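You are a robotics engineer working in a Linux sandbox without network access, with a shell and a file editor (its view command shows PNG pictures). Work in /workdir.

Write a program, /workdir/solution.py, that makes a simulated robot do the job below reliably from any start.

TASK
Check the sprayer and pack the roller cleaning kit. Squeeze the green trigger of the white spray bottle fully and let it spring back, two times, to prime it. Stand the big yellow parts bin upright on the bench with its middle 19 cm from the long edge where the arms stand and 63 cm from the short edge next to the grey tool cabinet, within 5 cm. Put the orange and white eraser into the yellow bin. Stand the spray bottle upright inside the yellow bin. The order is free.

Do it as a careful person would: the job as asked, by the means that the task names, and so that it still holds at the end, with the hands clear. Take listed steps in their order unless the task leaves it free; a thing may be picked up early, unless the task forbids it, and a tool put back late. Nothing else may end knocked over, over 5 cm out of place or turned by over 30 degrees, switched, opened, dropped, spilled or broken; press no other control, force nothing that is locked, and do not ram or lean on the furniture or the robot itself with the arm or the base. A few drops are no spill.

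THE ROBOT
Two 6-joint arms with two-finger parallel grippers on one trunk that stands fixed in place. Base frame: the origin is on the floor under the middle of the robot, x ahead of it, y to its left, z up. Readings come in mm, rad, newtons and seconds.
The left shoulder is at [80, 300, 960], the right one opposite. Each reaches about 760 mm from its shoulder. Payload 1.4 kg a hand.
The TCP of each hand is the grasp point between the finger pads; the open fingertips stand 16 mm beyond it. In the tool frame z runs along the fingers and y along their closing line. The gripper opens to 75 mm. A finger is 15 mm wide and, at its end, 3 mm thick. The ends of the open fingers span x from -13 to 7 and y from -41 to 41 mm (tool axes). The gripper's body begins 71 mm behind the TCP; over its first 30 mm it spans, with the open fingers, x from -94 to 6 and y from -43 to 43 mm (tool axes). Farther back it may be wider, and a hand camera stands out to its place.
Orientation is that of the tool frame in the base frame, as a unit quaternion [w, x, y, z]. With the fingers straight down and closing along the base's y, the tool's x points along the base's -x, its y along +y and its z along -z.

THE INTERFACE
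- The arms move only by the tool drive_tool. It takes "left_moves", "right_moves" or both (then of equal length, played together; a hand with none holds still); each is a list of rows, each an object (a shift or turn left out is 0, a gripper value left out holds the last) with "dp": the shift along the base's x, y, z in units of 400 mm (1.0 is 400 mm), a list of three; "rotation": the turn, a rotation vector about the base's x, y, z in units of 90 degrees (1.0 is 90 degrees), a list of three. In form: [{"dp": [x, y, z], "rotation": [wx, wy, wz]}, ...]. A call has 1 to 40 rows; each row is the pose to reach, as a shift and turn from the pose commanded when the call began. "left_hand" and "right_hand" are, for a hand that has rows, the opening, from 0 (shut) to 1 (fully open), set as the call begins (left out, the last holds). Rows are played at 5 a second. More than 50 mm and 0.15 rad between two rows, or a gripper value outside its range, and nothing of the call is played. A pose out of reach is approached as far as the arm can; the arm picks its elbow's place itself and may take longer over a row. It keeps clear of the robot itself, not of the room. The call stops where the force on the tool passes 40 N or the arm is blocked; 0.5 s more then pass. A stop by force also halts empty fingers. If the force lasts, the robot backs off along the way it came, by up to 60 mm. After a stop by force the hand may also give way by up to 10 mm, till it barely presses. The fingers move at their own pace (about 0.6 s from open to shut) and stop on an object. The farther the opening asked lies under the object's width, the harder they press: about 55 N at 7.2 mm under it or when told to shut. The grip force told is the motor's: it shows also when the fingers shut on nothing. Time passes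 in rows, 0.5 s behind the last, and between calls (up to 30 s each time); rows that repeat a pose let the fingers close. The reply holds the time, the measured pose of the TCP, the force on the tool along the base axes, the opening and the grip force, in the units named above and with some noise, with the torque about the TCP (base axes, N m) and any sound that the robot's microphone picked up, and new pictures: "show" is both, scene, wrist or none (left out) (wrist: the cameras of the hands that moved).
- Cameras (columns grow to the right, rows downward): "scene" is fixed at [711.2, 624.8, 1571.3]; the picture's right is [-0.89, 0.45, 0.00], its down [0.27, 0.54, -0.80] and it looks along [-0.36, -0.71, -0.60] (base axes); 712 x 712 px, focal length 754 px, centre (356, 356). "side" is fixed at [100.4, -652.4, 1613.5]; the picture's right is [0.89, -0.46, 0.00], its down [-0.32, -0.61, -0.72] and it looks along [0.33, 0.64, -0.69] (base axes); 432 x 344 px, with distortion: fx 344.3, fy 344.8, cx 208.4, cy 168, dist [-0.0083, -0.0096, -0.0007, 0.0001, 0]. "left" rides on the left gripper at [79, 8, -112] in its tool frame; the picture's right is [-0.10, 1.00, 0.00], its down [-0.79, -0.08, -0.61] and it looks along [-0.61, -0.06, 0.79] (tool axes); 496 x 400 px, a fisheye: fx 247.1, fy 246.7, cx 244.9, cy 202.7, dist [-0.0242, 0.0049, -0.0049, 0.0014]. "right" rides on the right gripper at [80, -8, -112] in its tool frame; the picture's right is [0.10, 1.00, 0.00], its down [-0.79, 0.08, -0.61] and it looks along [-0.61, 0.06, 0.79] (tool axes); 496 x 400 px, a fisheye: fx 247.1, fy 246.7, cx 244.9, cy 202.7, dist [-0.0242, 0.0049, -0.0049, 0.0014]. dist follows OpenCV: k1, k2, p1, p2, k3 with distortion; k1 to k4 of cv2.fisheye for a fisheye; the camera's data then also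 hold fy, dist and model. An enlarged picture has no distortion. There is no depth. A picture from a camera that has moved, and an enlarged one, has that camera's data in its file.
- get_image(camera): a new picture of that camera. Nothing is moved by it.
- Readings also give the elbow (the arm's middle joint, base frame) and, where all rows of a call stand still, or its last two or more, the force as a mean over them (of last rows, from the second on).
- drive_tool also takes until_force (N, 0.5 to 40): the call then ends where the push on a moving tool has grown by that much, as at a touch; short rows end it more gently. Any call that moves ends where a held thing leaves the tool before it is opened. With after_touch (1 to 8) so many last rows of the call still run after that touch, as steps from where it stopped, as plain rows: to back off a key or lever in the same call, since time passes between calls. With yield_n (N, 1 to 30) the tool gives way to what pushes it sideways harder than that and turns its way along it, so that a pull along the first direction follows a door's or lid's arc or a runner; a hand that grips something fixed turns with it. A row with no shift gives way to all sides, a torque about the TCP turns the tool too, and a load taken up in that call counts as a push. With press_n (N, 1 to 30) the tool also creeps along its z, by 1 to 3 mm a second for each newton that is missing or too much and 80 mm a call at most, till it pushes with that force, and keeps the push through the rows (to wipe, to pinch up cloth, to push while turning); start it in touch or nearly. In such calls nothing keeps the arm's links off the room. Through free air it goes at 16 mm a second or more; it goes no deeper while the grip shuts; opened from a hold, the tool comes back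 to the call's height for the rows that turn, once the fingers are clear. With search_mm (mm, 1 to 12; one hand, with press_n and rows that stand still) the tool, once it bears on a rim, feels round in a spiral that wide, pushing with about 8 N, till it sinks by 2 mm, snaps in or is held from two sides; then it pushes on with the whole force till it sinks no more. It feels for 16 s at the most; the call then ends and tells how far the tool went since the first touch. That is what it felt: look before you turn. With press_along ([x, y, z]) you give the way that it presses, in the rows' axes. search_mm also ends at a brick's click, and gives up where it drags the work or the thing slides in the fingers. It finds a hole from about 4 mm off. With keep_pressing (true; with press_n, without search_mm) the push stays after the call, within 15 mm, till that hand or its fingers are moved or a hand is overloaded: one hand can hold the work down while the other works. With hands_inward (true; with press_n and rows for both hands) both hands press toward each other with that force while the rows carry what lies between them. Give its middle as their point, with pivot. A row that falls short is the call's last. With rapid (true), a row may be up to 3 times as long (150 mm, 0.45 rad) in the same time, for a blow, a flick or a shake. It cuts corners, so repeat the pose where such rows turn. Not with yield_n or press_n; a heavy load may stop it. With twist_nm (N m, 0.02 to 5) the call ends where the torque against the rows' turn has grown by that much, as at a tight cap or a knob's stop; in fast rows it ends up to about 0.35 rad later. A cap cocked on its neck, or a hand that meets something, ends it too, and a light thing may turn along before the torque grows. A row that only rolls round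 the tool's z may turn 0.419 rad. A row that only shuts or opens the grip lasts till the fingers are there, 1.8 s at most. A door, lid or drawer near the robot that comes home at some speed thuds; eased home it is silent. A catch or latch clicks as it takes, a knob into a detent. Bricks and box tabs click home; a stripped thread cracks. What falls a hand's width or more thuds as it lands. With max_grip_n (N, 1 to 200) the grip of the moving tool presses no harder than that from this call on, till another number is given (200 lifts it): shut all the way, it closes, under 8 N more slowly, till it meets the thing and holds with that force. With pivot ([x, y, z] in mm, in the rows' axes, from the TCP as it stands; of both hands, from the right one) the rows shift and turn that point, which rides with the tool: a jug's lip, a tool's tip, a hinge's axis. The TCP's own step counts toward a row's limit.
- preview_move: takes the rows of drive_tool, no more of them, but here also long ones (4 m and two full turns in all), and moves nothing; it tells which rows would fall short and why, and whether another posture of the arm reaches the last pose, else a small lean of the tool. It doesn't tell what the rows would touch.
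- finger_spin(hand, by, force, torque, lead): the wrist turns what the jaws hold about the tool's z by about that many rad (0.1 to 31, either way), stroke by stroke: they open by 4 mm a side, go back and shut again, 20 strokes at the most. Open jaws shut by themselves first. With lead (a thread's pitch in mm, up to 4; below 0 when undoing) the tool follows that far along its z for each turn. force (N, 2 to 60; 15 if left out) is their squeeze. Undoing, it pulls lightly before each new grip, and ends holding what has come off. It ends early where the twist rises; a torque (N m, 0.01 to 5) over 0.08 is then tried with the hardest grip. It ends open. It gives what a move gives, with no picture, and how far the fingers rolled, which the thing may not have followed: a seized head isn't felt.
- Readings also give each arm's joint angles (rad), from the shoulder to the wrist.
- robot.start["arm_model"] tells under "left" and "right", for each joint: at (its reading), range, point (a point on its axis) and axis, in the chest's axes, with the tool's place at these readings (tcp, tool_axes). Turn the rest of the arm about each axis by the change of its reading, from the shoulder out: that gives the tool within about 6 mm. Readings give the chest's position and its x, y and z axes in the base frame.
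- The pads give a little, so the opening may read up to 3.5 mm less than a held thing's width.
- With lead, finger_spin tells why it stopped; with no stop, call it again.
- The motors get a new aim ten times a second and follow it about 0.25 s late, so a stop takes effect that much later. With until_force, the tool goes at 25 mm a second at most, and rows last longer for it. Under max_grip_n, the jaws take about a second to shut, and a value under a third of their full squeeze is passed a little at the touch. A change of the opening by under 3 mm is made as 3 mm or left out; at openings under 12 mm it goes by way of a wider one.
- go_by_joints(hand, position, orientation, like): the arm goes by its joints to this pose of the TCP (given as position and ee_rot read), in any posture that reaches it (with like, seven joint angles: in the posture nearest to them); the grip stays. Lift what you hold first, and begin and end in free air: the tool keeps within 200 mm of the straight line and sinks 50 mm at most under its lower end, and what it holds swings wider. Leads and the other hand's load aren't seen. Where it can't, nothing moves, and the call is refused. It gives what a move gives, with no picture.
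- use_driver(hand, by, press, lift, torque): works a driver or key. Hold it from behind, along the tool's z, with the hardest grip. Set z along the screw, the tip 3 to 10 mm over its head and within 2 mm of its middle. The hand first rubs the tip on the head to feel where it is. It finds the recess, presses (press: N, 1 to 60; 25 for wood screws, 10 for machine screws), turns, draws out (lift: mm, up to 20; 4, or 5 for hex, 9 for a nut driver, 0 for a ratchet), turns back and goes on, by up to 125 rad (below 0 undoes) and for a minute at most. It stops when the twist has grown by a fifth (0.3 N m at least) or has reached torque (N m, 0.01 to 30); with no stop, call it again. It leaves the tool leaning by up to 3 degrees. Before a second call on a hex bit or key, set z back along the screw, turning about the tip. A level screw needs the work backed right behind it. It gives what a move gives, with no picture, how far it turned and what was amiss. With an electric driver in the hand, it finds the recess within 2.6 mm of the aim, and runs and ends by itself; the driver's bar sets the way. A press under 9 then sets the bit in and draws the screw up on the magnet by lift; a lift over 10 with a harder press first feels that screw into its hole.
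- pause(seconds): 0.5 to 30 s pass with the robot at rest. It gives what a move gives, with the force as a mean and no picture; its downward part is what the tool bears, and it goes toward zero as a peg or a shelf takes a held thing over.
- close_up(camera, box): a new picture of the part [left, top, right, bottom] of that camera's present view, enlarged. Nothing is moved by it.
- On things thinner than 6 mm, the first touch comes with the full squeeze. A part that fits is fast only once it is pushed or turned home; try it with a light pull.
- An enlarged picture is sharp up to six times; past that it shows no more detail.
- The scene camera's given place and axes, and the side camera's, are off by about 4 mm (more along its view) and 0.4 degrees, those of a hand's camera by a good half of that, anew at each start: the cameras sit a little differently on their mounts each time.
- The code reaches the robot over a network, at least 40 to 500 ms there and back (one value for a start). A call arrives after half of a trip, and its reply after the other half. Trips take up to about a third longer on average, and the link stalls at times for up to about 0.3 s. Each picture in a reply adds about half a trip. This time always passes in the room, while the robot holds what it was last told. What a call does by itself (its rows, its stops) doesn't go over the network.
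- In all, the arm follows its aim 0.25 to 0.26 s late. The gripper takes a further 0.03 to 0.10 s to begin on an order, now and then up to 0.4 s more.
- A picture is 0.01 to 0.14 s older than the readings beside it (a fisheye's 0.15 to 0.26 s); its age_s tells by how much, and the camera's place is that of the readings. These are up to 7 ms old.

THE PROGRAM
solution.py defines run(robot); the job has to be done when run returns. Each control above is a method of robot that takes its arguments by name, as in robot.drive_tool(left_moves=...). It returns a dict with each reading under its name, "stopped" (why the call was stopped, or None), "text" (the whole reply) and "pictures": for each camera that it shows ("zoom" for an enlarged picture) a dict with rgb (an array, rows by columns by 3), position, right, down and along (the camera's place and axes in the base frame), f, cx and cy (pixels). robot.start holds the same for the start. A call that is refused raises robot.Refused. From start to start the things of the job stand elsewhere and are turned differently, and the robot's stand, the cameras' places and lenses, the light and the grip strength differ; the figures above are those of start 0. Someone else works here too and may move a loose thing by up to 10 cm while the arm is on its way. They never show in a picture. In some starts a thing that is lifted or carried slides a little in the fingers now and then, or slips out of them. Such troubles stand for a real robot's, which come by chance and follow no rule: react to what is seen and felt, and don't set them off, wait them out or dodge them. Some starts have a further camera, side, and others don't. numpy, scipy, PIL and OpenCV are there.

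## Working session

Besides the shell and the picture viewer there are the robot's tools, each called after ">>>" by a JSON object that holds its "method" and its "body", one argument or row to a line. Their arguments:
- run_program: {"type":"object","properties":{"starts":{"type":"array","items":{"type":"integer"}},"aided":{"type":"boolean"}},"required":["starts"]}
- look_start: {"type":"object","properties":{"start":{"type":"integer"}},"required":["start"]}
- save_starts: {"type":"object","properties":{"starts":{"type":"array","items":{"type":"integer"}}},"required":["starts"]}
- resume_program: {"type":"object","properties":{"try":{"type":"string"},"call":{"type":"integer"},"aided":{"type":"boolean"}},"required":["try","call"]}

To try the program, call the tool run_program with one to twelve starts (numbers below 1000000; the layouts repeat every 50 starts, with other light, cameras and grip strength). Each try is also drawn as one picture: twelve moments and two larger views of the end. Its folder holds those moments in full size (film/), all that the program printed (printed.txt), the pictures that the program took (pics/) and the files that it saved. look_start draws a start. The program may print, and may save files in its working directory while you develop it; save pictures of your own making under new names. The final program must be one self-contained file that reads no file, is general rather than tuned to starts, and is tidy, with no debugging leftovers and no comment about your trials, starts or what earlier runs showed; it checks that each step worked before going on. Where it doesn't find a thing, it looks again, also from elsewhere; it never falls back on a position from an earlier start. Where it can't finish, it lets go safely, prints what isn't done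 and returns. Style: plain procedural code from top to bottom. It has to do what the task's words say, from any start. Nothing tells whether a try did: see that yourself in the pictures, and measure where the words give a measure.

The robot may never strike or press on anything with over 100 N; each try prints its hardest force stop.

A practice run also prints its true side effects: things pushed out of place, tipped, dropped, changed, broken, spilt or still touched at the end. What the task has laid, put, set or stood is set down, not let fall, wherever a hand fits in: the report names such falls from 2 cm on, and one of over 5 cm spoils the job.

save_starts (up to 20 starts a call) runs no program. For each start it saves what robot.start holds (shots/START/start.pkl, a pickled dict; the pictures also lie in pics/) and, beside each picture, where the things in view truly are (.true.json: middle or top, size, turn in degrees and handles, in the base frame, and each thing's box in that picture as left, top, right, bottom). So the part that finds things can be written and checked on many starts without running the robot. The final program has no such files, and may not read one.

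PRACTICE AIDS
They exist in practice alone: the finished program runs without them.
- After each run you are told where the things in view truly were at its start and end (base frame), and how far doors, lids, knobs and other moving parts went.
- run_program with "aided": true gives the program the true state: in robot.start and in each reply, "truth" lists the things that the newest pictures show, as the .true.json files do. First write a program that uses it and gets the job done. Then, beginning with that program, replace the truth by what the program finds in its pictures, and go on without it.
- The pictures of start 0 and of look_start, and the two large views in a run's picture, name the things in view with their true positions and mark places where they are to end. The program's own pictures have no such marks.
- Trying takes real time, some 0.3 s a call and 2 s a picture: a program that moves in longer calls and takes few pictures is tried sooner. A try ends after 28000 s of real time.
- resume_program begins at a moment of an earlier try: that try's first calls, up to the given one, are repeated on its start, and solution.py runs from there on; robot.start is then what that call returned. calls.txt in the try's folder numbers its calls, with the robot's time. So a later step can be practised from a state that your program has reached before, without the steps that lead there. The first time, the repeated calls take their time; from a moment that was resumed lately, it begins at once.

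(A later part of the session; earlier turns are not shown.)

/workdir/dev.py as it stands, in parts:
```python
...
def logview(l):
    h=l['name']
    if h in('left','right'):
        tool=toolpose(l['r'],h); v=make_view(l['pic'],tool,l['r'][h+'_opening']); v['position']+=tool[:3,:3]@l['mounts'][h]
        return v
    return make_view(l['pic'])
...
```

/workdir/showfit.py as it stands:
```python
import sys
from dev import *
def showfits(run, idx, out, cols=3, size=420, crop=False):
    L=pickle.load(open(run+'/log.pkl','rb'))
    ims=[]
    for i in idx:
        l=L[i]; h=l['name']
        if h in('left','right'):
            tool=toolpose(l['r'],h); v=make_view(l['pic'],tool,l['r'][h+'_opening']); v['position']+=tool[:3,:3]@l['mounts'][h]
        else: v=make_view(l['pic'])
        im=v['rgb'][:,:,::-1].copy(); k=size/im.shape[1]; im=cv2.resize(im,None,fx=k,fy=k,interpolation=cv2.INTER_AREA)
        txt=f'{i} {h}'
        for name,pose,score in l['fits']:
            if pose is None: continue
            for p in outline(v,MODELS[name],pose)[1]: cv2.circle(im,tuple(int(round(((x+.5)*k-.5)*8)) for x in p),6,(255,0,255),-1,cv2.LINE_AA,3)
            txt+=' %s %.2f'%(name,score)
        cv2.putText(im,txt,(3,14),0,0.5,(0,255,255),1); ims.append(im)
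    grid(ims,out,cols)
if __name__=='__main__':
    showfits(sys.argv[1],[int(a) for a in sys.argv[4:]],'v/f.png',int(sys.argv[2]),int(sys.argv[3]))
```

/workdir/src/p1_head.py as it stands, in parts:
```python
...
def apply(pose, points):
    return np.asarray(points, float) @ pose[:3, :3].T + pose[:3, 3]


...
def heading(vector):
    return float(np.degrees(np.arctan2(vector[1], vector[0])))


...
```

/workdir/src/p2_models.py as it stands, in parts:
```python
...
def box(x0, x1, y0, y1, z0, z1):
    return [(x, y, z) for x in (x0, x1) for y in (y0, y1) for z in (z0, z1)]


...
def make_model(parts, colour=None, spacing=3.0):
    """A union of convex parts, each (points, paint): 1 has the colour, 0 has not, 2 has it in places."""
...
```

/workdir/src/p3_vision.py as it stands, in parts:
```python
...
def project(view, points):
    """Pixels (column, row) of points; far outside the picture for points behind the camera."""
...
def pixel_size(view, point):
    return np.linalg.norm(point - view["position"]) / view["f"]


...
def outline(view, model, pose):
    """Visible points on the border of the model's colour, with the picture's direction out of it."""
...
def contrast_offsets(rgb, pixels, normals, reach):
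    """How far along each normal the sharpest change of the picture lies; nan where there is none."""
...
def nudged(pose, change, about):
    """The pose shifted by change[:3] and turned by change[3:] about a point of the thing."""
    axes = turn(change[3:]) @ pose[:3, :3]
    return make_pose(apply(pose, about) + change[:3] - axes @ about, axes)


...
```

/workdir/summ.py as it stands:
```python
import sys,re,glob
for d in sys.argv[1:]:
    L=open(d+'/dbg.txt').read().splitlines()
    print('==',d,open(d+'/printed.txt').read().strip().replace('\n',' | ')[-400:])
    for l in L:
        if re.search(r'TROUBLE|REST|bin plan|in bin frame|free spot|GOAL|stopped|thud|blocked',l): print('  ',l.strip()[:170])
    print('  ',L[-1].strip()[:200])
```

```bash
cd /workdir && python3 summ.py runs/010_start* | grep -v "free spot"| cut -c1-150; grep -n -B7 -A9 TROUBLE runs/010_start1/dbg.txt | cut -c1-210; grep -n -B3 TROUBLE runs/010_start[25]/dbg.txt | cut -c1-210
```

```text
== runs/010_start1 Trouble: the bin has been moved. | Trouble: the left arm was stopped in row 15 (left hand): the held thing left the tool; the comma
   short edge [ 398.8 -696.3  860. ] GOAL [572.  -64.5 860. ]
   #11 REST [ 0.3 -2.7  3.1] T [586, 419] y141.0 t3 z859.0
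   bin plan [7] [572.  -64.5 860. ] 179.62675530363833 144.55092804865782 5.955542646839473
   #25 REST [ 7.4 -5.6  6.2] T [573, -60] y-121.0 t1 z860.0
   #33 REST [ 3.6 -6.2 10.1] T [508, -25] y149.0 t5 z865.0
   eraser in bin frame [59.4 15.8 -8.7] 1.321027297088011
   TROUBLE the bin has been moved
   eraser in bin frame [61.  12.  -6.2] -0.481907690689572
   t241 l [ 472.  216. 1177.] err [102.7 175.9  70.6] [  3.8 -14.   -6. ] lead [-104. -175.    9.] F [-0.  1. -0.] op 0.0 stopped in row 15 (left hand
   TROUBLE the left arm was stopped in row 15 (left hand): the held thing left the tool; the commanded pose is now the measured one
   eraser in bin frame [ 55.2  21.3 -15.6] 0.2892541672429701
   t282 l [ 485.  237. 1168.] err [ 0.6  0.4 62.8] [  1.4 -12.5  -0.2] lead [ 0. -1.  1.] F [ 2. -1.  2.] op 0.0 stopped in row 7 (left hand): the hel
   TROUBLE the left arm was stopped in row 7 (left hand): the held thing left the tool; the commanded pose is now the measured one
   eraser in bin frame [ 56.7  19.9 -15.1] -0.2933399156709985
   #72 REST [-1.5 -1.3 10.1] T [598, -76] y155.0 t4 z862.0
   #75 look bin T [562, -54] y-121.0 t0 z860.0 sprayer T [599, -86] y156.0 t0 z864.0 eraser T [507, -27] y151.0 t0 z864.0
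== runs/010_start2 Trouble: the eraser is not where it was seen. | Done: the sprayer is primed and stands, with the eraser, in the bin at its place.
   short edge [ 412.1 -768.4  860. ] GOAL [ 559.2 -120.2  860. ]
   #10 REST [-0.1  0.  -0.4] T [582, 417] y58.0 t3 z860.0
   TROUBLE the eraser is not where it was seen
   bin plan [17] [ 559.2 -120.2  860. ] 91.28620651783615 139.90701823547556 26.742842191433283
   #30 REST [ 1.1  0.3 -0.1] T [559, -118] y-132.0 t0 z860.0
   #36 REST [ 1.9 -3.1  7.3] T [512, -77] y-42.0 t10 z865.0
   eraser in bin frame [72.5  3.3  2. ] 179.05575382526146
   #46 REST [ 3.  -0.8 13.2] T [591, -157] y-43.0 t3 z863.0
   #49 look bin T [559, -119] y-132.0 t0 z860.0 sprayer T [597, -155] y-43.0 t0 z864.0 eraser T [511, -76] y-42.0 t0 z864.0
== runs/010_start3 Done: the sprayer is primed and stands, with the eraser, in the bin at its place.
   short edge [ 401.9 -694.1  860. ] GOAL [568.3 -61.2 860. ]
   #12 REST [ 0.3  1.  -3. ] T [593, 415] y60.0 t1 z860.0
   bin plan [7] [568.3 -61.2 860. ] -178.14643242722352 144.6178251741018 5.309717539175264
   #29 REST [ 5.9 -5.2  2.8] T [571, -61] y-125.0 t3 z860.0
   #36 REST [ 1.8 -0.6  5.5] T [516, -24] y145.0 t3 z864.0
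   eraser in bin frame [65.7  8.8 -6. ] -1.1081301374828527
   #45 REST [0.3 0.9 8.7] T [598, -107] y-35.0 t1 z863.0
   #48 look bin T [571, -60] y-125.0 t0 z860.0 sprayer T [601, -109] y-35.0 t0 z864.0 eraser T [516, -24] y145.0 t0 z864.0
== runs/010_start5 Trouble: the eraser is not where it was seen. | Done: the sprayer is primed and stands, with the eraser, in the bin at its place.
   short edge [ 401.3 -678.4  860. ] GOAL [566.  -46.2 860. ]
   #10 REST [ 0.8 -0.6  0.9] T [580, 418] y-29.0 t1 z859.0
   TROUBLE the eraser is not where it was seen
   bin plan [19] [566.  -46.2 860. ] 90.73353752299948 145.61581577269752 26.766195691749886
   #32 REST [-3.6 -0.4  0.7] T [558, -38] y-124.0 t3 z860.0
   #38 REST [ 2.2 -2.4  4.7] T [508, 0] y145.0 t0 z864.0
   eraser in bin frame [ 63.    5.  -10.4] 1.2948596985742733
   #49 REST [-1.4 -0.5  7.1] T [606, -51] y-35.0 t2 z863.0
   #52 look bin T [559, -39] y-125.0 t0 z860.0 sprayer T [607, -56] y-35.0 t0 z864.0 eraser T [507, 0] y145.0 t0 z864.0
== runs/010_start6 Done: the sprayer is primed and stands, with the eraser, in the bin at its place.
   short edge [ 398.2 -700.9  860. ] GOAL [562.3 -67.8 860. ]
   #10 REST [-0.2 -0.9  1.9] T [582, 420] y-118.0 t2 z859.0
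   bin plan [2] [ 512.1 -182.6  860. ] -0.6667989241734703 68.77646920144149 13.292407053545848
   #24 REST [-0.6  3.1 -1. ] T [509, -186] y156.0 t3 z860.0
   bin plan [17] [562.3 -67.8 860. ] 68.22857432406882 143.77646920144144 12.894842015484016
   #27 REST [-0.2  8.1 11.4] T [560, -63] y-128.0 t2 z860.0
   #33 REST [2.7 0.4 2.2] T [509, -23] y-38.0 t4 z864.0
   eraser in bin frame [63.8  5.7  0.8] 178.32292882094595
   #43 REST [-1.1  0.3  9.9] T [584, -109] y146.0 t3 z863.0
   #46 look bin T [560, -64] y-129.0 t0 z860.0 sprayer T [591, -107] y145.0 t0 z864.0 eraser T [509, -23] y-38.0 t0 z864.0
== runs/010_start9 Done: the sprayer is primed and stands, with the eraser, in the bin at its place.
   short edge [ 393.9 -763.9  860. ] GOAL [ 555.  -123.3  860. ]
   #10 REST [-0.3 -0.8 -3.2] T [588, 420] y-121.0 t1 z860.0
   bin plan [7] [ 555.  -123.3  860. ] -179.99663648716307 139.44847306514276 9.412361319212794
   #24 REST [ 2.9 -3.3 -0.5] T [561, -130] y-130.0 t1 z860.0
   #30 REST [ 4.4 -1.4  7.6] T [516, -90] y-40.0 t8 z864.0
   eraser in bin frame [69.   2.7  4.2] 179.9243668800937
   #40 REST [ 1.3 -2.  13.6] T [601, -159] y150.0 t1 z864.0
   #43 look bin T [562, -131] y-130.0 t0 z860.0 sprayer T [603, -157] y150.0 t0 z864.0 eraser T [515, -89] y-40.0 t0 z864.0
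145-    t190 l [510. -26. 893.]  lead [ 0.  0. -0.] F [-1.  2. -1.] op 31.6  
146-    t193 l [464.   3. 977.] err [  0.5   0.2 -10.9] [ 0.4  1.  -0.2] lead [-0. -0. 11.] F [ 0.  0. -2.] op 31.6  
147-    t197 l [ 485.   -7. 1050.] err [ 1.4 -0.2 -4.8] [0.2 0.9 0.3] lead [-1.  0.  5.] F [ 3. -2.  1.] op 31.6  
148-  #34 left bin [559.4 -55.  847.3] y151 lean [-2.7 -0. ] s 0.89 T [562, -54] y-121.0 t0 z860.0
149-  #35 left eraser [513.1 -35.3 839.3] y152 lean [0.9 1.2] s 0.87 T [507, -27] y151.0 t0 z864.0
150-eraser in bin frame [59.4 15.8 -8.7] 1.321027297088011
151-  #36 right bin [574.6 -78.7 857.6] y145 lean [ 0.7 -0.2] s 0.96 T [562, -54] y-121.0 t0 z860.0
152:TROUBLE the bin has been moved
153-    t202 l [ 254.  161. 1072.] err [ 2.5 -2.4  1.8] [ 0.1 -0.5 -0.2] lead [-2.  2. -2.] F [ 0. -1.  1.] op 31.6  
154-  #37 right bin [574.8 -78.7 857.4] y145 lean [ 0.7 -0.2] s 0.96 T [562, -54] y-121.0 t0 z860.0
155-  #38 scene bin [567.1 -48.2 860. ] y149 lean [-0.  0.] s 0.98 T [562, -54] y-121.0 t0 z860.0
156-  #40 scene sprayer [598.9 441.3 860. ] y-40 lean [ 0. -0.] s 0.96 T [591, 423] y139.0 t0 z860.0
157-  #41 right bin [574.3 -78.  854.3] y144 lean [ 0.2 -0.1] s 0.96 T [562, -54] y-121.0 t0 z860.0
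158-    t209 l [ 487.    1. 1054.] err [-2.8  3.4 -1.2] [-0.1  0.7  0.2] lead [ 3. -3.  1.] F [-1.  1.  0.] op 31.6  
159-  #42 left bin [556.7 -57.9 844.8] y152 lean [-3.3 -0. ] s 0.91 T [562, -54] y-121.0 t0 z860.0
160-  #43 left eraser [510.7 -36.8 839. ] y152 lean [0.3 0.9] s 0.88 T [507, -27] y151.0 t0 z864.0
161-eraser in bin frame [61.  12.  -6.2] -0.481907690689572
--
180-    t228 l [ 587.  424. 1070.] err [-3.2 -0.5  2.9] [ 0.2 -0.1  0.1] lead [ 3.  1. -3.] F [-4. -2. -1.] op 67.6  
181-    t229 l [ 590.  425. 1065.] err [ 0.   0.4 -2. ] [-0.1  0.2  0.2] lead [ 3.  0. -1.] F [-5. -1. -1.] op 67.6  
182-    t231 l [ 590.  425. 1065.]  lead [ 3.  0. -1.] F [-5. -1.  0.] op 32.5  
183-    t234 l [ 590.  424. 1067.] err [-0.3 -1.1  1.9] [ 0.2 -0.2 -0.1] lead [ 0.  0. 50.] F [ 0.  1. -7.] op 32.5  
184-    t236 l [ 592.  426. 1091.] err [  2.1   0.6 -12.4] [-0.8  1.6  0.1] lead [-5. -3. 65.] F [  0.  -0. -10.] op 32.5  
185-    t237 l [ 590.  426. 1102.] err [ 0.1  0.5 -1. ] [-0.1  0.3  0.3] lead [-6. -4. 66.] F [  1.   1. -10.] op 32.5  
186-    t241 l [ 472.  216. 1177.] err [102.7 175.9  70.6] [  3.8 -14.   -6. ] lead [-104. -175.    9.] F [-0.  1. -0.] op 0.0 stopped in row 15 (left hand): the held thing left the tool; the commanded pose is 
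187:TROUBLE the left arm was stopped in row 15 (left hand): the held thing left the tool; the commanded pose is now the measured one
188-    t242 l [ 472.  216. 1177.] err [0. 0. 0.] [0. 0. 0.] lead [0. 0. 0.] F [1. 0. 0.] op 0.0  
189-    t244 l [ 472.  216. 1177.]  lead [0. 0. 0.] F [ 1.  1. -0.] op 68.1  
190-    t247 l [ 401.  267. 1163.] err [1.9 0.2 1.3] [0.1 0.1 0.3] lead [-2. -0. -1.] F [ 2. -1.  2.] op 68.1  
191-    t250 l [ 253.  162. 1068.] err [ 2.1 -1.8 -1.7] [-0.3  0.1  0.1] lead [-2.  2.  2.] F [-2.  0. -5.] op 68.1  
192-  #49 right bin [574.1 -77.9 854.2] y144 lean [ 0.1 -0.1] s 0.97 T [562, -54] y-121.0 t0 z860.0
193-  #51 scene sprayer [490.8 248.  860. ] y-34 lean [ 0. -0.] s 0.95 T [485, 233] y145.0 t0 z860.0
194-    t256 l [ 475.  -12. 1053.] err [-1.7  4.4 -1.6] [-0.   0.8  0.3] lead [ 2. -4.  2.] F [-3.  4. -2.] op 68.1  
195-  #52 left bin [559.5 -58.8 856.5] y152 lean [-2.6 -3.5] s 0.88 T [562, -54] y-121.0 t0 z860.0
196-  #53 left eraser [515.  -32.5 840.4] y152 lean [1.3 1.6] s 0.88 T [507, -27] y151.0 t0 z864.0
--
215-  #58 left sprayer [488.8 232.6 860.3] y-36 lean [3.2 0.4] s 0.90 T [485, 233] y145.0 t0 z860.0
216-  home_in 35 off [-0.1  2.2 -3. ] [0.3 0.4 0.3]
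217-    t274 l [ 482.  236. 1064.] err [-1.9  0.  -2.3] [-0.4  0.5  0. ] lead [ 2. -0.  2.] F [-3. -0. -1.] op 68.1  
218-    t276 l [ 485.  236. 1067.] err [0.7 0.1 0.5] [ 0.3 -0.2 -0.1] lead [ 1. -0.  2.] F [-2.  0. -0.] op 68.1  
219-    t278 l [ 485.  236. 1067.]  lead [ 1. -0.  2.] F [-3. -0. -1.] op 32.5  
220-    t280 l [ 484.  237. 1069.] err [-0.4  0.5  2.1] [ 0.  -0.5  0. ] lead [ 5. -1. 61.] F [-1.  0. -8.] op 32.5  
221-    t282 l [ 485.  237. 1168.] err [ 0.6  0.4 62.8] [  1.4 -12.5  -0.2] lead [ 0. -1.  1.] F [ 2. -1.  2.] op 0.0 stopped in row 7 (left hand): the held thing left the tool; the commanded pose is now the me
222:TROUBLE the left arm was stopped in row 7 (left hand): the held thing left the tool; the commanded pose is now the measured one
223-    t283 l [ 485.  236. 1168.] err [ 0.  -0.2  0. ] [ 0.1 -0.   0.1] lead [0. 0. 0.] F [-0. -0.  1.] op 0.0  
224-    t285 l [ 485.  236. 1168.]  lead [0. 0. 0.] F [ 1.  0. -0.] op 68.1  
225-    t288 l [ 417.  290. 1158.] err [ 3.3 -0.4  0.6] [-0.   0.3  0.3] lead [-3.  0. -1.] F [ 3. -1.  2.] op 68.1  
226-    t292 l [ 252.  164. 1069.] err [ 0.8  0.7 -1.3] [-0.   0.  -0.1] lead [-1. -1.  1.] F [ 1.  1. -1.] op 68.1  
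227-  #59 right bin [573.8 -77.4 853.7] y144 lean [ 0.1 -0.1] s 0.97 T [562, -54] y-121.0 t0 z860.0
228-  #61 scene sprayer [483.5 246.4 860. ] y-33 lean [ 0. -0.] s 0.93 T [478, 231] y146.0 t0 z860.0
229-    t298 l [ 478.  -13. 1055.] err [-2.   2.7 -0.1] [-0.   0.4  0.2] lead [ 2. -3.  0.] F [-2.  3. -2.] op 68.1  
230-  #62 left bin [560.8 -59.8 855.8] y152 lean [-2.3 -3.3] s 0.89 T [562, -54] y-121.0 t0 z860.0
231-  #63 left eraser [514.4 -32.8 840.1] y151 lean [1.2 1.4] s 0.88 T [507, -27] y151.0 t0 z864.0
runs/010_start2/dbg.txt-70-    t99 l [454.  55. 912.] err [-2.4  1.8  3.3] [-0.3  0.1 -0.5] lead [ 2. -2. -3.] F [-4.  2. -0.] op 49.9  
runs/010_start2/dbg.txt-71-    t100 l [458.  53. 909.] err [ 0.9 -0.  -0.3] [ 0.1 -0.2  0.3] lead [ 2. -2. -3.] F [-3.  3.  0.] op 49.9  
runs/010_start2/dbg.txt-72-  #20 left eraser [463.6  43.6 863.7] y-55 lean [ 1.7 -2.4] s 0.00 T [516, 76] y-60.0 t0 z860.0
runs/010_start2/dbg.txt:73:TROUBLE the eraser is not where it was seen
--
runs/010_start5/dbg.txt-74-    t112 l [474. 203. 905.] err [-3.8  2.2  1.1] [-0.   0.3 -0.1] lead [ 4. -2. -1.] F [-4.  1. -0.] op 50.0  
runs/010_start5/dbg.txt-75-    t113 l [478. 200. 904.] err [ 0.9 -0.9  0.5] [-0.1 -0.1 -0.1] lead [ 3. -1. -2.] F [-6.  2. -1.] op 50.0  
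runs/010_start5/dbg.txt-76-  #21 left eraser [486.1 192.  858.2] y135 lean [ 2.7 -1. ] s 0.00 T [568, 238] y135.0 t0 z860.0
runs/010_start5/dbg.txt:77:TROUBLE the eraser is not where it was seen
```

View /workdir/runs/010_start1/film.png

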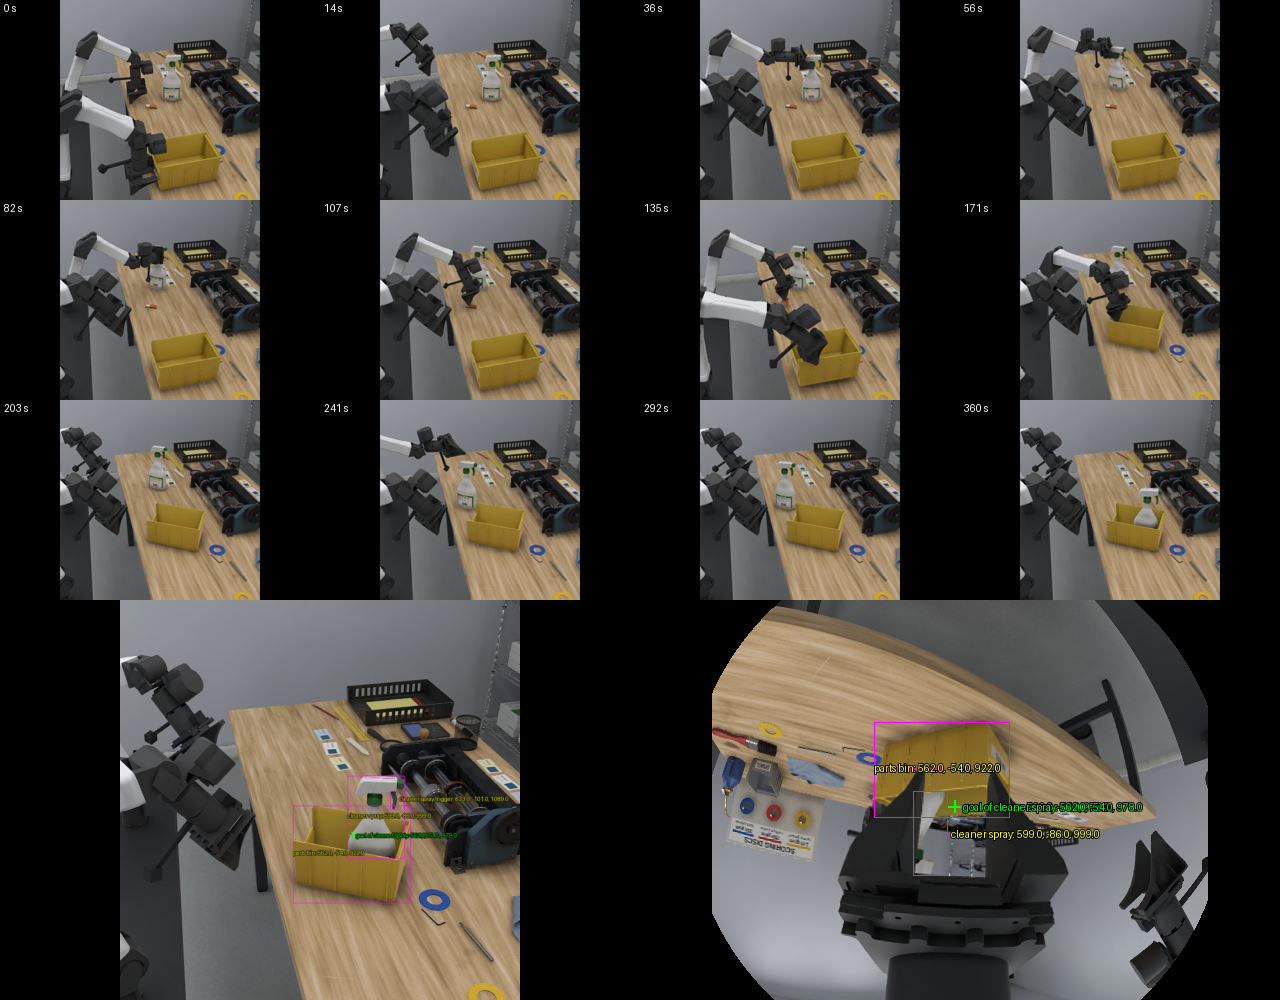

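```bash
cd /workdir && sed -n '/#25 REST/,/#34/p' runs/010_start1/dbg.txt | cut -c1-170; cat > t16.py <<'E'
from dev import *
from scipy.optimize import least_squares
def em(L,W,H):
    return make_model([(box(x0,x1,-W/2,W/2,0,H),p) for x0,x1,p in [(-31.2,10-L,0),(10-L,10,1),(10,31,0)]],'orange',1.0)
out=[]
for run in sorted(glob.glob('runs/0[01]*')):
    if not os.path.exists(run+'/log.pkl') or run<'runs/008': continue
    for l in pickle.load(open(run+'/log.pkl','rb')):
        if l['name']=='scene' and l['fits'] and l['fits'][0][0]=='eraser' and l['fits'][0][2]>0.8:
            v=logview(l); P=l['fits'][0][1]; d=np.array([40.5,22,12.])
            for it in range(4):
                M=em(min(d[0],41.1),*d[1:]); pts,pix,n=outline(v,M,P); sz=pixel_size(v,P[:3,3])
                g=contrast_offsets(v['smooth'],pix,n,1.5/sz); ok=np.isfinite(g)
                def f(p):
                    q=pts.copy(); q[:,0]=10+(q[:,0]-10)*p[3]/min(d[0],41.1); q[:,1]*=p[4]/d[1]; q[:,2]*=p[5]/d[2]
                    return np.r_[((((project(v,apply(nudged(P,np.array([p[0],p[1],0,0,0,p[2]]),np.zeros(3)),q))-pix)*n).sum(1)-g)*sz)[ok],0.3*(p[3:]-[40.5,22,12])]
                r=least_squares(f,np.r_[0,0,0,d],loss='soft_l1',f_scale=0.2); P=nudged(P,np.array([*r.x[:2],0,0,0,r.x[2]]),np.zeros(3)); d=r.x[3:]
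            print(run,d,heading(P[:3,0]).__round__(),l['truth']['eraser']['yaw'],np.std(r.fun).round(2)); out.append(d); break
print(np.median(out,0))
E
python3 t16.py; python3 showfit.py runs/010_start5 2 600 4 5; grep "short edge" runs/010*/dbg.txt | cut -c1-80
```

```text
  #25 REST [ 7.4 -5.6  6.2] T [573, -60] y-121.0 t1 z860.0
    t146 r [484. -90. 975.] err [-0.2  0.1  0. ] [-0.   0.1  0.1] lead [ 0. -0.  0.] F [-1. -1.  1.] op 2.9  
    t148 r [484. -90. 975.]  lead [ 0. -0.  0.] F [-0. -0.  0.] op 39.7  
    t150 r [ 434.  -61. 1031.] err [ 0.1 -1.2 -5.8] [-0.3  0.8  0. ] lead [-0.  1.  6.] F [ 1. -2. -2.] op 39.7  
  #26 right bin [578.5 -67.8 867.5] y145 lean [-1.7  0.1] s 0.96 T [573, -60] y-122.0 t0 z860.0
    t153 r [ 273. -202. 1070.] err [-0.  -0.3  0.3] [-0.2  0.3 -0.4] lead [ 0.  0. -0.] F [1. 1. 2.] op 39.7  
  #27 right bin [585.2 -86.2 857.9] y144 lean [ 0.8 -0.3] s 0.97 T [573, -60] y-122.0 t0 z860.0
  #28 right bin [585.2 -86.6 858.6] y144 lean [ 0.9 -0.4] s 0.97 T [573, -60] y-122.0 t0 z860.0
easiest bin 17.946342099812682 (array([63.8,  0. , 21.9]), array([-0.5,  0. , -0.9]))
    t157 l [ 442.   31. 1006.] err [-3.1  4.2 -1.5] [ 0.4  0.4 -0.1] lead [ 3. -4.  1.] F [-4.  2. -2.] op 20.6  
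  #29 left bin [576.1 -56.  859.1] y150 lean [1.7 0.6] s 0.80 T [573, -60] y-122.0 t0 z860.0
  home_in 80 off [-12.5  -3.1  78.9] [-1.8  9.6 -5.5]
    t160 l [487.  -3. 958.] err [-0.2  1.7  6.8] [-0.3 -0.5 -0.2] lead [ 0. -2. -7.] F [-6.  5. -2.] op 20.6  
    t161 l [487.  -4. 958.] err [-0.2  1.4  6.6] [-0.3 -0.5  0.2] lead [  0.  -3. -13.] F [-6.  4.  0.] op 20.6  
    t162 l [487.  -4. 957.] err [-0.2  0.8  6.1] [-0.2 -0.4  0.1] lead [  1.  -4. -20.] F [-6.  5.  2.] op 20.6  
    t163 l [488.  -5. 956.] err [0.7 0.3 5. ] [ 0.1 -0.2  0.2] lead [  0.  -4. -25.] F [-6.  5.  4.] op 20.6  
    t164 l [492.  -8. 953.] err [ 4.5 -3.2  1.8] [-0.5 -1.1  0.1] lead [ -4.  -1. -26.] F [-2.  1.  4.] op 20.6  
    t165 l [492.  -8. 952.] err [ 5.  -2.9  0.9] [-0.5 -1.1  0.1] lead [ -9.   2. -27.] F [ 1. -2.  7.] op 20.6  
  #30 left bin [573.4 -56.9 858.8] y150 lean [1.8 0.5] s 0.89 T [573, -60] y-122.0 t0 z860.0
  home_in 80 off [ 7.3 -1.8 -2.5] [0.2 1.3 0.1]
    t167 l [493.  -9. 948.] err [ 8.2 -3.5 -3.1] [-0.7 -1.5  0.1] lead [-18.   5. -24.] F [ 9. -5.  7.] op 20.6  
    t168 l [490.  -8. 946.] err [ 5.2 -2.5 -4.2] [-0.5 -0.8  0.1] lead [-23.   8. -20.] F [ 3. -0.  4.] op 20.6  
    t169 l [482.  -5. 946.] err [-2.1  0.6 -4.8] [ 0.1  1.  -0.2] lead [-21.   7. -15.] F [ 4. -1.  3.] op 20.6  
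    t170 l [481.  -5. 946.] err [-3.5  1.  -4.5] [0.5 1.1 0.1] lead [-17.   6. -11.] F [ 4. -1.  3.] op 20.6  
    t171 l [480.  -4. 947.] err [-4.2  1.7 -3.8] [0.5 1.  0.1] lead [-13.   5.  -7.] F [11. -6.  3.] op 20.6  
    t172 l [480.  -4. 947.] err [-4.1  1.6 -3.9] [0.8 1.  0.2] lead [-9.  3. -3.] F [ 2. -1. -0.] op 20.6  
  #31 left bin [562.3 -51.3 860.1] y150 lean [1.7 0.4] s 0.92 T [563, -54] y-121.0 t0 z860.0
  home_in 80 off [ 4.9 -0.9 -8.3] [-0.1 -1.2 -0.3]
    t174 l [473.  -2. 950.] err [-0.2 -0.9 -2.2] [ 0.3  0.9 -0.3] lead [-9.  4. -1.] F [ 6. -4.  2.] op 20.6  
  #32 left bin [562.  -50.6 860.5] y151 lean [1.8 0.3] s 0.92 T [562, -54] y-121.0 t0 z860.0
    t177 l [504. -21. 899.] err [-2.2 -2.1  6.7] [-0.2 -0.  -0. ] lead [ 2.  2. -7.] F [-5.  4.  0.] op 20.6  
    t178 l [510. -22. 898.] err [ 3.9 -3.1  6. ] [-0.9 -1.1 -0.2] lead [ -2.   5. -13.] F [ 2. -2.  3.] op 20.6  
    t180 l [511. -23. 898.] err [ 5.  -3.4  5.4] [-0.9 -1.6 -0. ] lead [ -7.   9. -18.] F [-1. -2.  4.] op 20.6  
    t181 l [511. -23. 898.] err [ 4.9 -3.3  5.2] [-0.9 -1.4  0. ] lead [-11.  12. -23.] F [ 4. -3.  5.] op 20.6  
    t182 l [511. -22. 897.] err [ 4.3 -3.2  4.7] [-0.7 -1.1  0. ] lead [-16.  15. -28.] F [ 2. -1.  5.] op 20.6  
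    t184 l [507. -21. 892.] err [ 0.9 -1.3 -0.3] [-0.3 -0.3  0.1] lead [-17.  17. -28.] F [-5.  3.  2.] op 20.6  
    t186 l [510. -25. 891.] err [ 3.9 -5.7 14.8] [-1.2 -1.6 -0.1] lead [ -4.   6. -15.] F [ 1. -1.  4.] op 20.6  
    t188 l [510. -26. 892.] err [-0.3 -0.5  1.3] [0. 0. 0.] lead [ 0.  0. -1.] F [-4.  4. -1.] op 20.6  
  #33 REST [ 3.6 -6.2 10.1] T [508, -25] y149.0 t5 z865.0
    t189 l [510. -26. 893.] err [0.  0.  0.2] [0. 0. 0.] lead [ 0.  0. -0.] F [-2.  2. -0.] op 20.6  
    t190 l [510. -26. 893.]  lead [ 0.  0. -0.] F [-1.  2. -1.] op 31.6  
    t193 l [464.   3. 977.] err [  0.5   0.2 -10.9] [ 0.4  1.  -0.2] lead [-0. -0. 11.] F [ 0.  0. -2.] op 31.6  
    t197 l [ 485.   -7. 1050.] err [ 1.4 -0.2 -4.8] [0.2 0.9 0.3] lead [-1.  0.  5.] F [ 3. -2.  1.] op 31.6  
  #34 left bin [559.4 -55.  847.3] y151 lean [-2.7 -0. ] s 0.89 T [562, -54] y-121.0 t0 z860.0
runs/008_start0 [38.1 22.2 11.6] -153 -153.0 0.2
runs/008_start2 [38.5 22.1  7.1] -55 -55.0 0.2
runs/008_start7 [38.1 22.1 11.6] -13 -13.0 0.17
runs/009_start0 [38.1 22.2 11.7] -153 -153.0 0.21
runs/009_start2 [38.5 22.1  7.4] -56 -55.0 0.19
runs/009_start4 [38.5 22.4 12.1] -43 -43.0 0.23
runs/009_start9 [38.2 22.1 11.9] -63 -63.0 0.14
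runs/010_start1 [38.4 22.4 11.5] 155 156.0 0.07
runs/010_start2 [38.5 22.1  6.8] -55 -55.0 0.21
runs/010_start3 [37.8 22.  10.8] 149 149.0 0.19
runs/010_start5 [37.9 22.1 12.3] 134 134.0 0.22
runs/010_start6 [37.7 22.2 11.7] -29 -29.0 0.22
runs/010_start9 [38.2 22.1 11.9] -63 -63.0 0.14
[38.2 22.1 11.6]
runs/010_start1/dbg.txt:short edge, far look [ 380.8 -702.3  860. ]
runs/010_start1/dbg.txt:short edge [ 398.8 -696.3  860. ] GOAL [572.  -64.5 860.
runs/010_start2/dbg.txt:short edge, far look [ 393.7 -767.6  860. ]
runs/010_start2/dbg.txt:short edge [ 412.1 -768.4  860. ] GOAL [ 559.2 -120.2  8
runs/010_start3/dbg.txt:short edge, far look [ 396.6 -693.7  860. ]
runs/010_start3/dbg.txt:short edge [ 401.9 -694.1  860. ] GOAL [568.3 -61.2 860.
runs/010_start5/dbg.txt:short edge, far look [ 406.4 -681.1  860. ]
runs/010_start5/dbg.txt:short edge [ 401.3 -678.4  860. ] GOAL [566.  -46.2 860.
runs/010_start6/dbg.txt:short edge, far look [ 395.6 -703.4  860. ]
runs/010_start6/dbg.txt:short edge [ 398.2 -700.9  860. ] GOAL [562.3 -67.8 860.
runs/010_start9/dbg.txt:short edge, far look [ 375.4 -768.   860. ]
runs/010_start9/dbg.txt:short edge [ 393.9 -763.9  860. ] GOAL [ 555.  -123.3  8
```

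View /workdir/v/f.png

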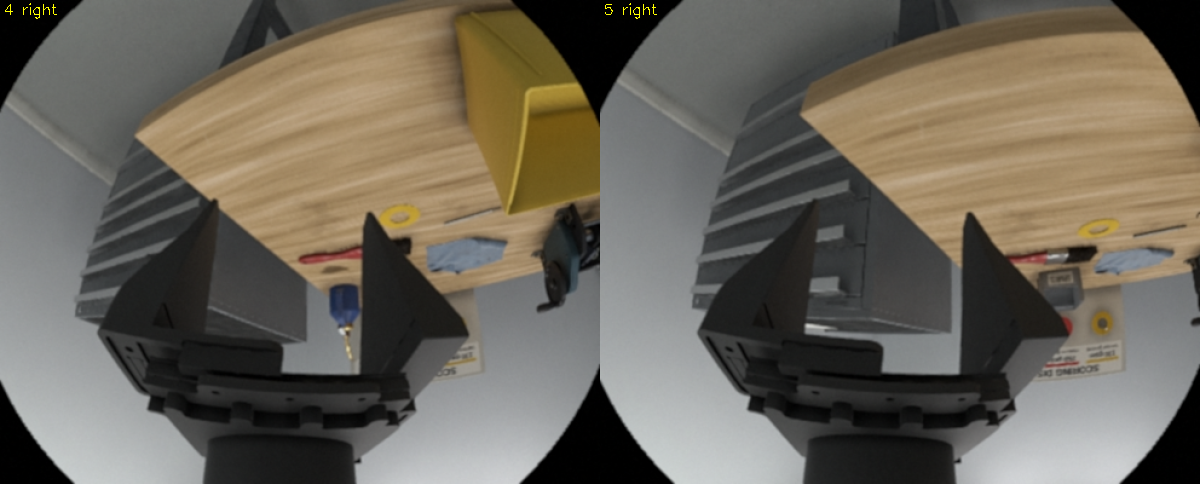

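```bash
cd /workdir && wc -l src/*.py && cat src/p1_head.py src/p2_models.py
```

```text
   40 src/dbg.py
   91 src/p1_head.py
  112 src/p2_models.py
  272 src/p3_vision.py
  202 src/p4_arm.py
  188 src/p5_look.py
  534 src/p6_steps.py
 1439 total
"""Prime the spray bottle and pack it, with the eraser, into the yellow parts bin.

Lengths are in mm and angles in degrees unless a name says otherwise. A pose is a 4 x 4
matrix in the base frame. Things are found by fitting coloured solid models to the pictures.
"""
import itertools

import cv2
import numpy as np
from scipy.spatial import ConvexHull
from scipy.spatial.transform import Rotation

BENCH_Z = 860.0
BENCH_TOP = 40.0
GOAL_FROM_LONG_EDGE = 190.0
GOAL_FROM_SHORT_EDGE = 630.0
UP = np.array([0.0, 0.0, 1.0])


# ---------------------------------------------------------------- poses

def turn(vector):
    """Rotation matrix of a rotation vector given in degrees."""
    return Rotation.from_rotvec(np.radians(np.asarray(vector, float))).as_matrix()


def turn_vector(matrix):
    return np.degrees(Rotation.from_matrix(matrix).as_rotvec())


def make_pose(position, axes=np.eye(3)):
    pose = np.eye(4)
    pose[:3, :3] = axes
    pose[:3, 3] = position
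    return pose


def shifted(pose, shift):
    return make_pose(pose[:3, 3] + shift, pose[:3, :3])


def backed(pose, distance):
    """A tool pose drawn back along its fingers."""
    return shifted(pose, -distance * pose[:3, 2])


def apply(pose, points):
    return np.asarray(points, float) @ pose[:3, :3].T + pose[:3, 3]


def unit(vectors):
    return vectors / np.maximum(np.linalg.norm(vectors, axis=-1, keepdims=True), 1e-9)


def heading(vector):
    return float(np.degrees(np.arctan2(vector[1], vector[0])))


def direction(azimuth):
    return turn(UP * azimuth)[:, 0]


def wrap(angle, period=360.0):
    return (angle + period / 2) % period - period / 2


def lean(pose):
    """How far a thing's own z axis is from the vertical."""
    return float(np.degrees(np.arccos(np.clip(pose[2, 2], -1, 1))))


def upright(pose, about):
    """The pose turned about a point by the least that stands it upright."""
    axes = turn(unit(np.cross(pose[:3, 2], UP)) * lean(pose))
    return make_pose(about - axes @ about, axes) @ pose


def level_gap(first, second):
    return float(np.linalg.norm((first - second)[:2, 3]))


def near(first, second, allowed):
    """Whether two poses are within so many mm, and as many degrees less a third."""
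    return (np.linalg.norm((first - second)[:3, 3]) < allowed
            and np.linalg.norm(turn_vector(first[:3, :3] @ second[:3, :3].T)) < allowed / 1.5)


def hand_axes(azimuth, dip, roll=0.0):
    """Tool axes with the fingers pointing along azimuth, dip below the horizon."""
    return turn(UP * azimuth) @ turn([0, 90 + dip, 0]) @ turn(UP * roll)


# ---------------------------------------------------------------- solid models

def box(x0, x1, y0, y1, z0, z1):
    return [(x, y, z) for x in (x0, x1) for y in (y0, y1) for z in (z0, z1)]


def prism(profile, half_width):
    return [(x, y, z) for x, z in profile for y in (-half_width, half_width)]


def ring(half_x, half_y, z, power=1.0):
    angles = np.linspace(0, 2 * np.pi, 20, endpoint=False)
    cos, sin = np.cos(angles), np.sin(angles)
    return list(zip(half_x * np.sign(cos) * np.abs(cos) ** power,
                    half_y * np.sign(sin) * np.abs(sin) ** power, [z] * 20))


def make_model(parts, colour=None, spacing=3.0):
    """A union of convex parts, each (points, paint): 1 has the colour, 0 has not, 2 has it in places."""
    planes, starts, edges = [], [], []
    for points, paint in parts:
        hull = ConvexHull(np.array(points, float))
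        starts.append(sum(map(len, planes)))
        planes.append(np.unique(hull.equations.round(5), axis=0))
        for face, others in enumerate(hull.neighbors):
            for other in others[others > face]:
                normals = hull.equations[[face, other], :3]
                if normals[0] @ normals[1] > 0.9999 or paint == 2:
                    continue
                a, b = hull.points[np.intersect1d(hull.simplices[face], hull.simplices[other])]
                count = max(1, round(np.linalg.norm(b - a) / spacing))
                edges += [(a + (b - a) * (k + 0.5) / count, unit(b - a), *normals) for k in range(count)]
    painted = np.vstack([points for points, paint in parts if paint == 1] or [parts[0][0]])
    middle = (painted.min(0) + painted.max(0)) / 2
    return {"planes": np.vstack(planes), "starts": starts, "edges": np.array(edges), "colour": colour,
            "paints": np.array([paint for _, paint in parts]), "middle": middle,
            "radius": np.linalg.norm(painted - middle, axis=1).max()}


def bin_model():
    """The parts bin: origin under its middle, the low front wall toward +x."""
    def tapered(points):
        return [(x * (1 - 0.04 * (1 - z / 125)), y * (1 - 0.06 * (1 - z / 125)), z) for x, y, z in points]
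    parts = [box(-115.5, 115.5, -73, 73, 0, 3), box(-116.5, -114, -72, 72, 0, 125),
             box(114, 116.5, -72, 72, 0, 70)]
    for side in (-1, 1):
        parts += [box(-114, 114, side * 72, side * 74.5, 0, 125),
                  box(114, 116.5, side * 63.5, side * 72, 0, 125)]
    label = box(115, 117.5, -55, 55, 32, 57)
    return make_model([(tapered(p), 1) for p in parts] + [(tapered(label), 0)], "yellow", 8.0)


def sprayer_model(pulled=0.0):
    """The spray bottle: origin under its neck, the nozzle toward +x, the trigger pulled by so many degrees."""
    def swung(points):
        pivot = np.array([36.0, 0.0, 248.0])
        return (np.array(points) - pivot) @ turn([0, pulled, 0]).T + pivot
    green = [ring(16.5, 16.5, 206) + ring(16.5, 16.5, 224.5),
             ring(13.51, 13.51, 205.99) + ring(13.51, 13.51, 207),
             ring(10.5, 10.5, 224) + ring(10.5, 10.5, 240),
             box(44, 58, -7.5, 7.5, 250.5, 265.5),
             swung(prism([(29.5, 248), (39, 248), (46.7, 220), (39.5, 220)], 6.5)),
             swung(prism([(39.5, 220), (46.7, 220), (43.5, 199.5), (38.5, 199.5)], 6.5))]
    white = [prism([(-36, 243), (-29, 262), (-24, 266), (42, 270), (44, 268), (44, 247), (13, 237.5),
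                    (-19, 235.5)], 11),
             prism([(-36, 243), (-19, 235.5), (-35, 224.5), (-39, 225), (-41, 229)], 11),
             ring(13.5, 13.5, 182) + ring(13.5, 13.5, 206),
             ring(13.5, 13.5, 182) + ring(50, 28, 120, 0.8) + ring(52, 29, 100, 0.8)]
    labelled = ring(52, 29, 100, 0.8) + ring(52, 29, 0, 0.8)
    return make_model([(p, 1) for p in green] + [(p, 0) for p in white] + [(labelled, 2)], "green", 2.0)


def eraser_model():
    """The eraser: origin under its middle, the bare white end toward +x."""
    sections = [(-31.2, -30.5, 0), (-30.5, 10, 1), (10, 31, 0)]
    return make_model([(box(x0, x1, -11, 11, 0, 12), paint) for x0, x1, paint in sections], "orange", 2.0)


def hand_model(opening):
    """The fingers and the gripper's body in the tool frame, a little larger than they are."""
    parts = [box(-96, 9, -56, 56, -100, -58)]
    for side in (-1, 1):
        inner = side * (opening / 2 - 1.5)
        parts.append(box(-8, 9, inner, inner + side * 7, 17, 18) + box(-92, 9, inner, inner + side * 24, -60, -59))
    return make_model([(p, 0) for p in parts], spacing=100.0)


def cast(model, origin, rays):
    """Paint (-1 for none) and distance of what each ray meets first, in the model's frame."""
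    normals = model["planes"][:, :3]
    slope = rays @ normals.T
    slope[np.abs(slope) < 1e-9] = 1e-9
    reach = -(normals @ origin + model["planes"][:, 3]) / slope
    enter = np.maximum.reduceat(np.where(slope < 0, reach, -np.inf), model["starts"], axis=1)
    leave = np.minimum.reduceat(np.where(slope > 0, reach, np.inf), model["starts"], axis=1)
    enter[(enter > leave) | (leave < 0)] = np.inf
    distance = enter.min(1)
    return np.where(np.isfinite(distance), model["paints"][enter.argmin(1)], -1), distance


def distance_to(model, pose, points):
    """A lower bound of each point's distance from the model."""
    heights = apply(np.linalg.inv(pose), points) @ model["planes"][:, :3].T + model["planes"][:, 3]
    return np.maximum.reduceat(heights, model["starts"], axis=1).min(1)


BIN = bin_model()
SPRAYER = sprayer_model()
ERASER = eraser_model()
MODELS = {"bin": BIN, "sprayer": SPRAYER, "eraser": ERASER}
```

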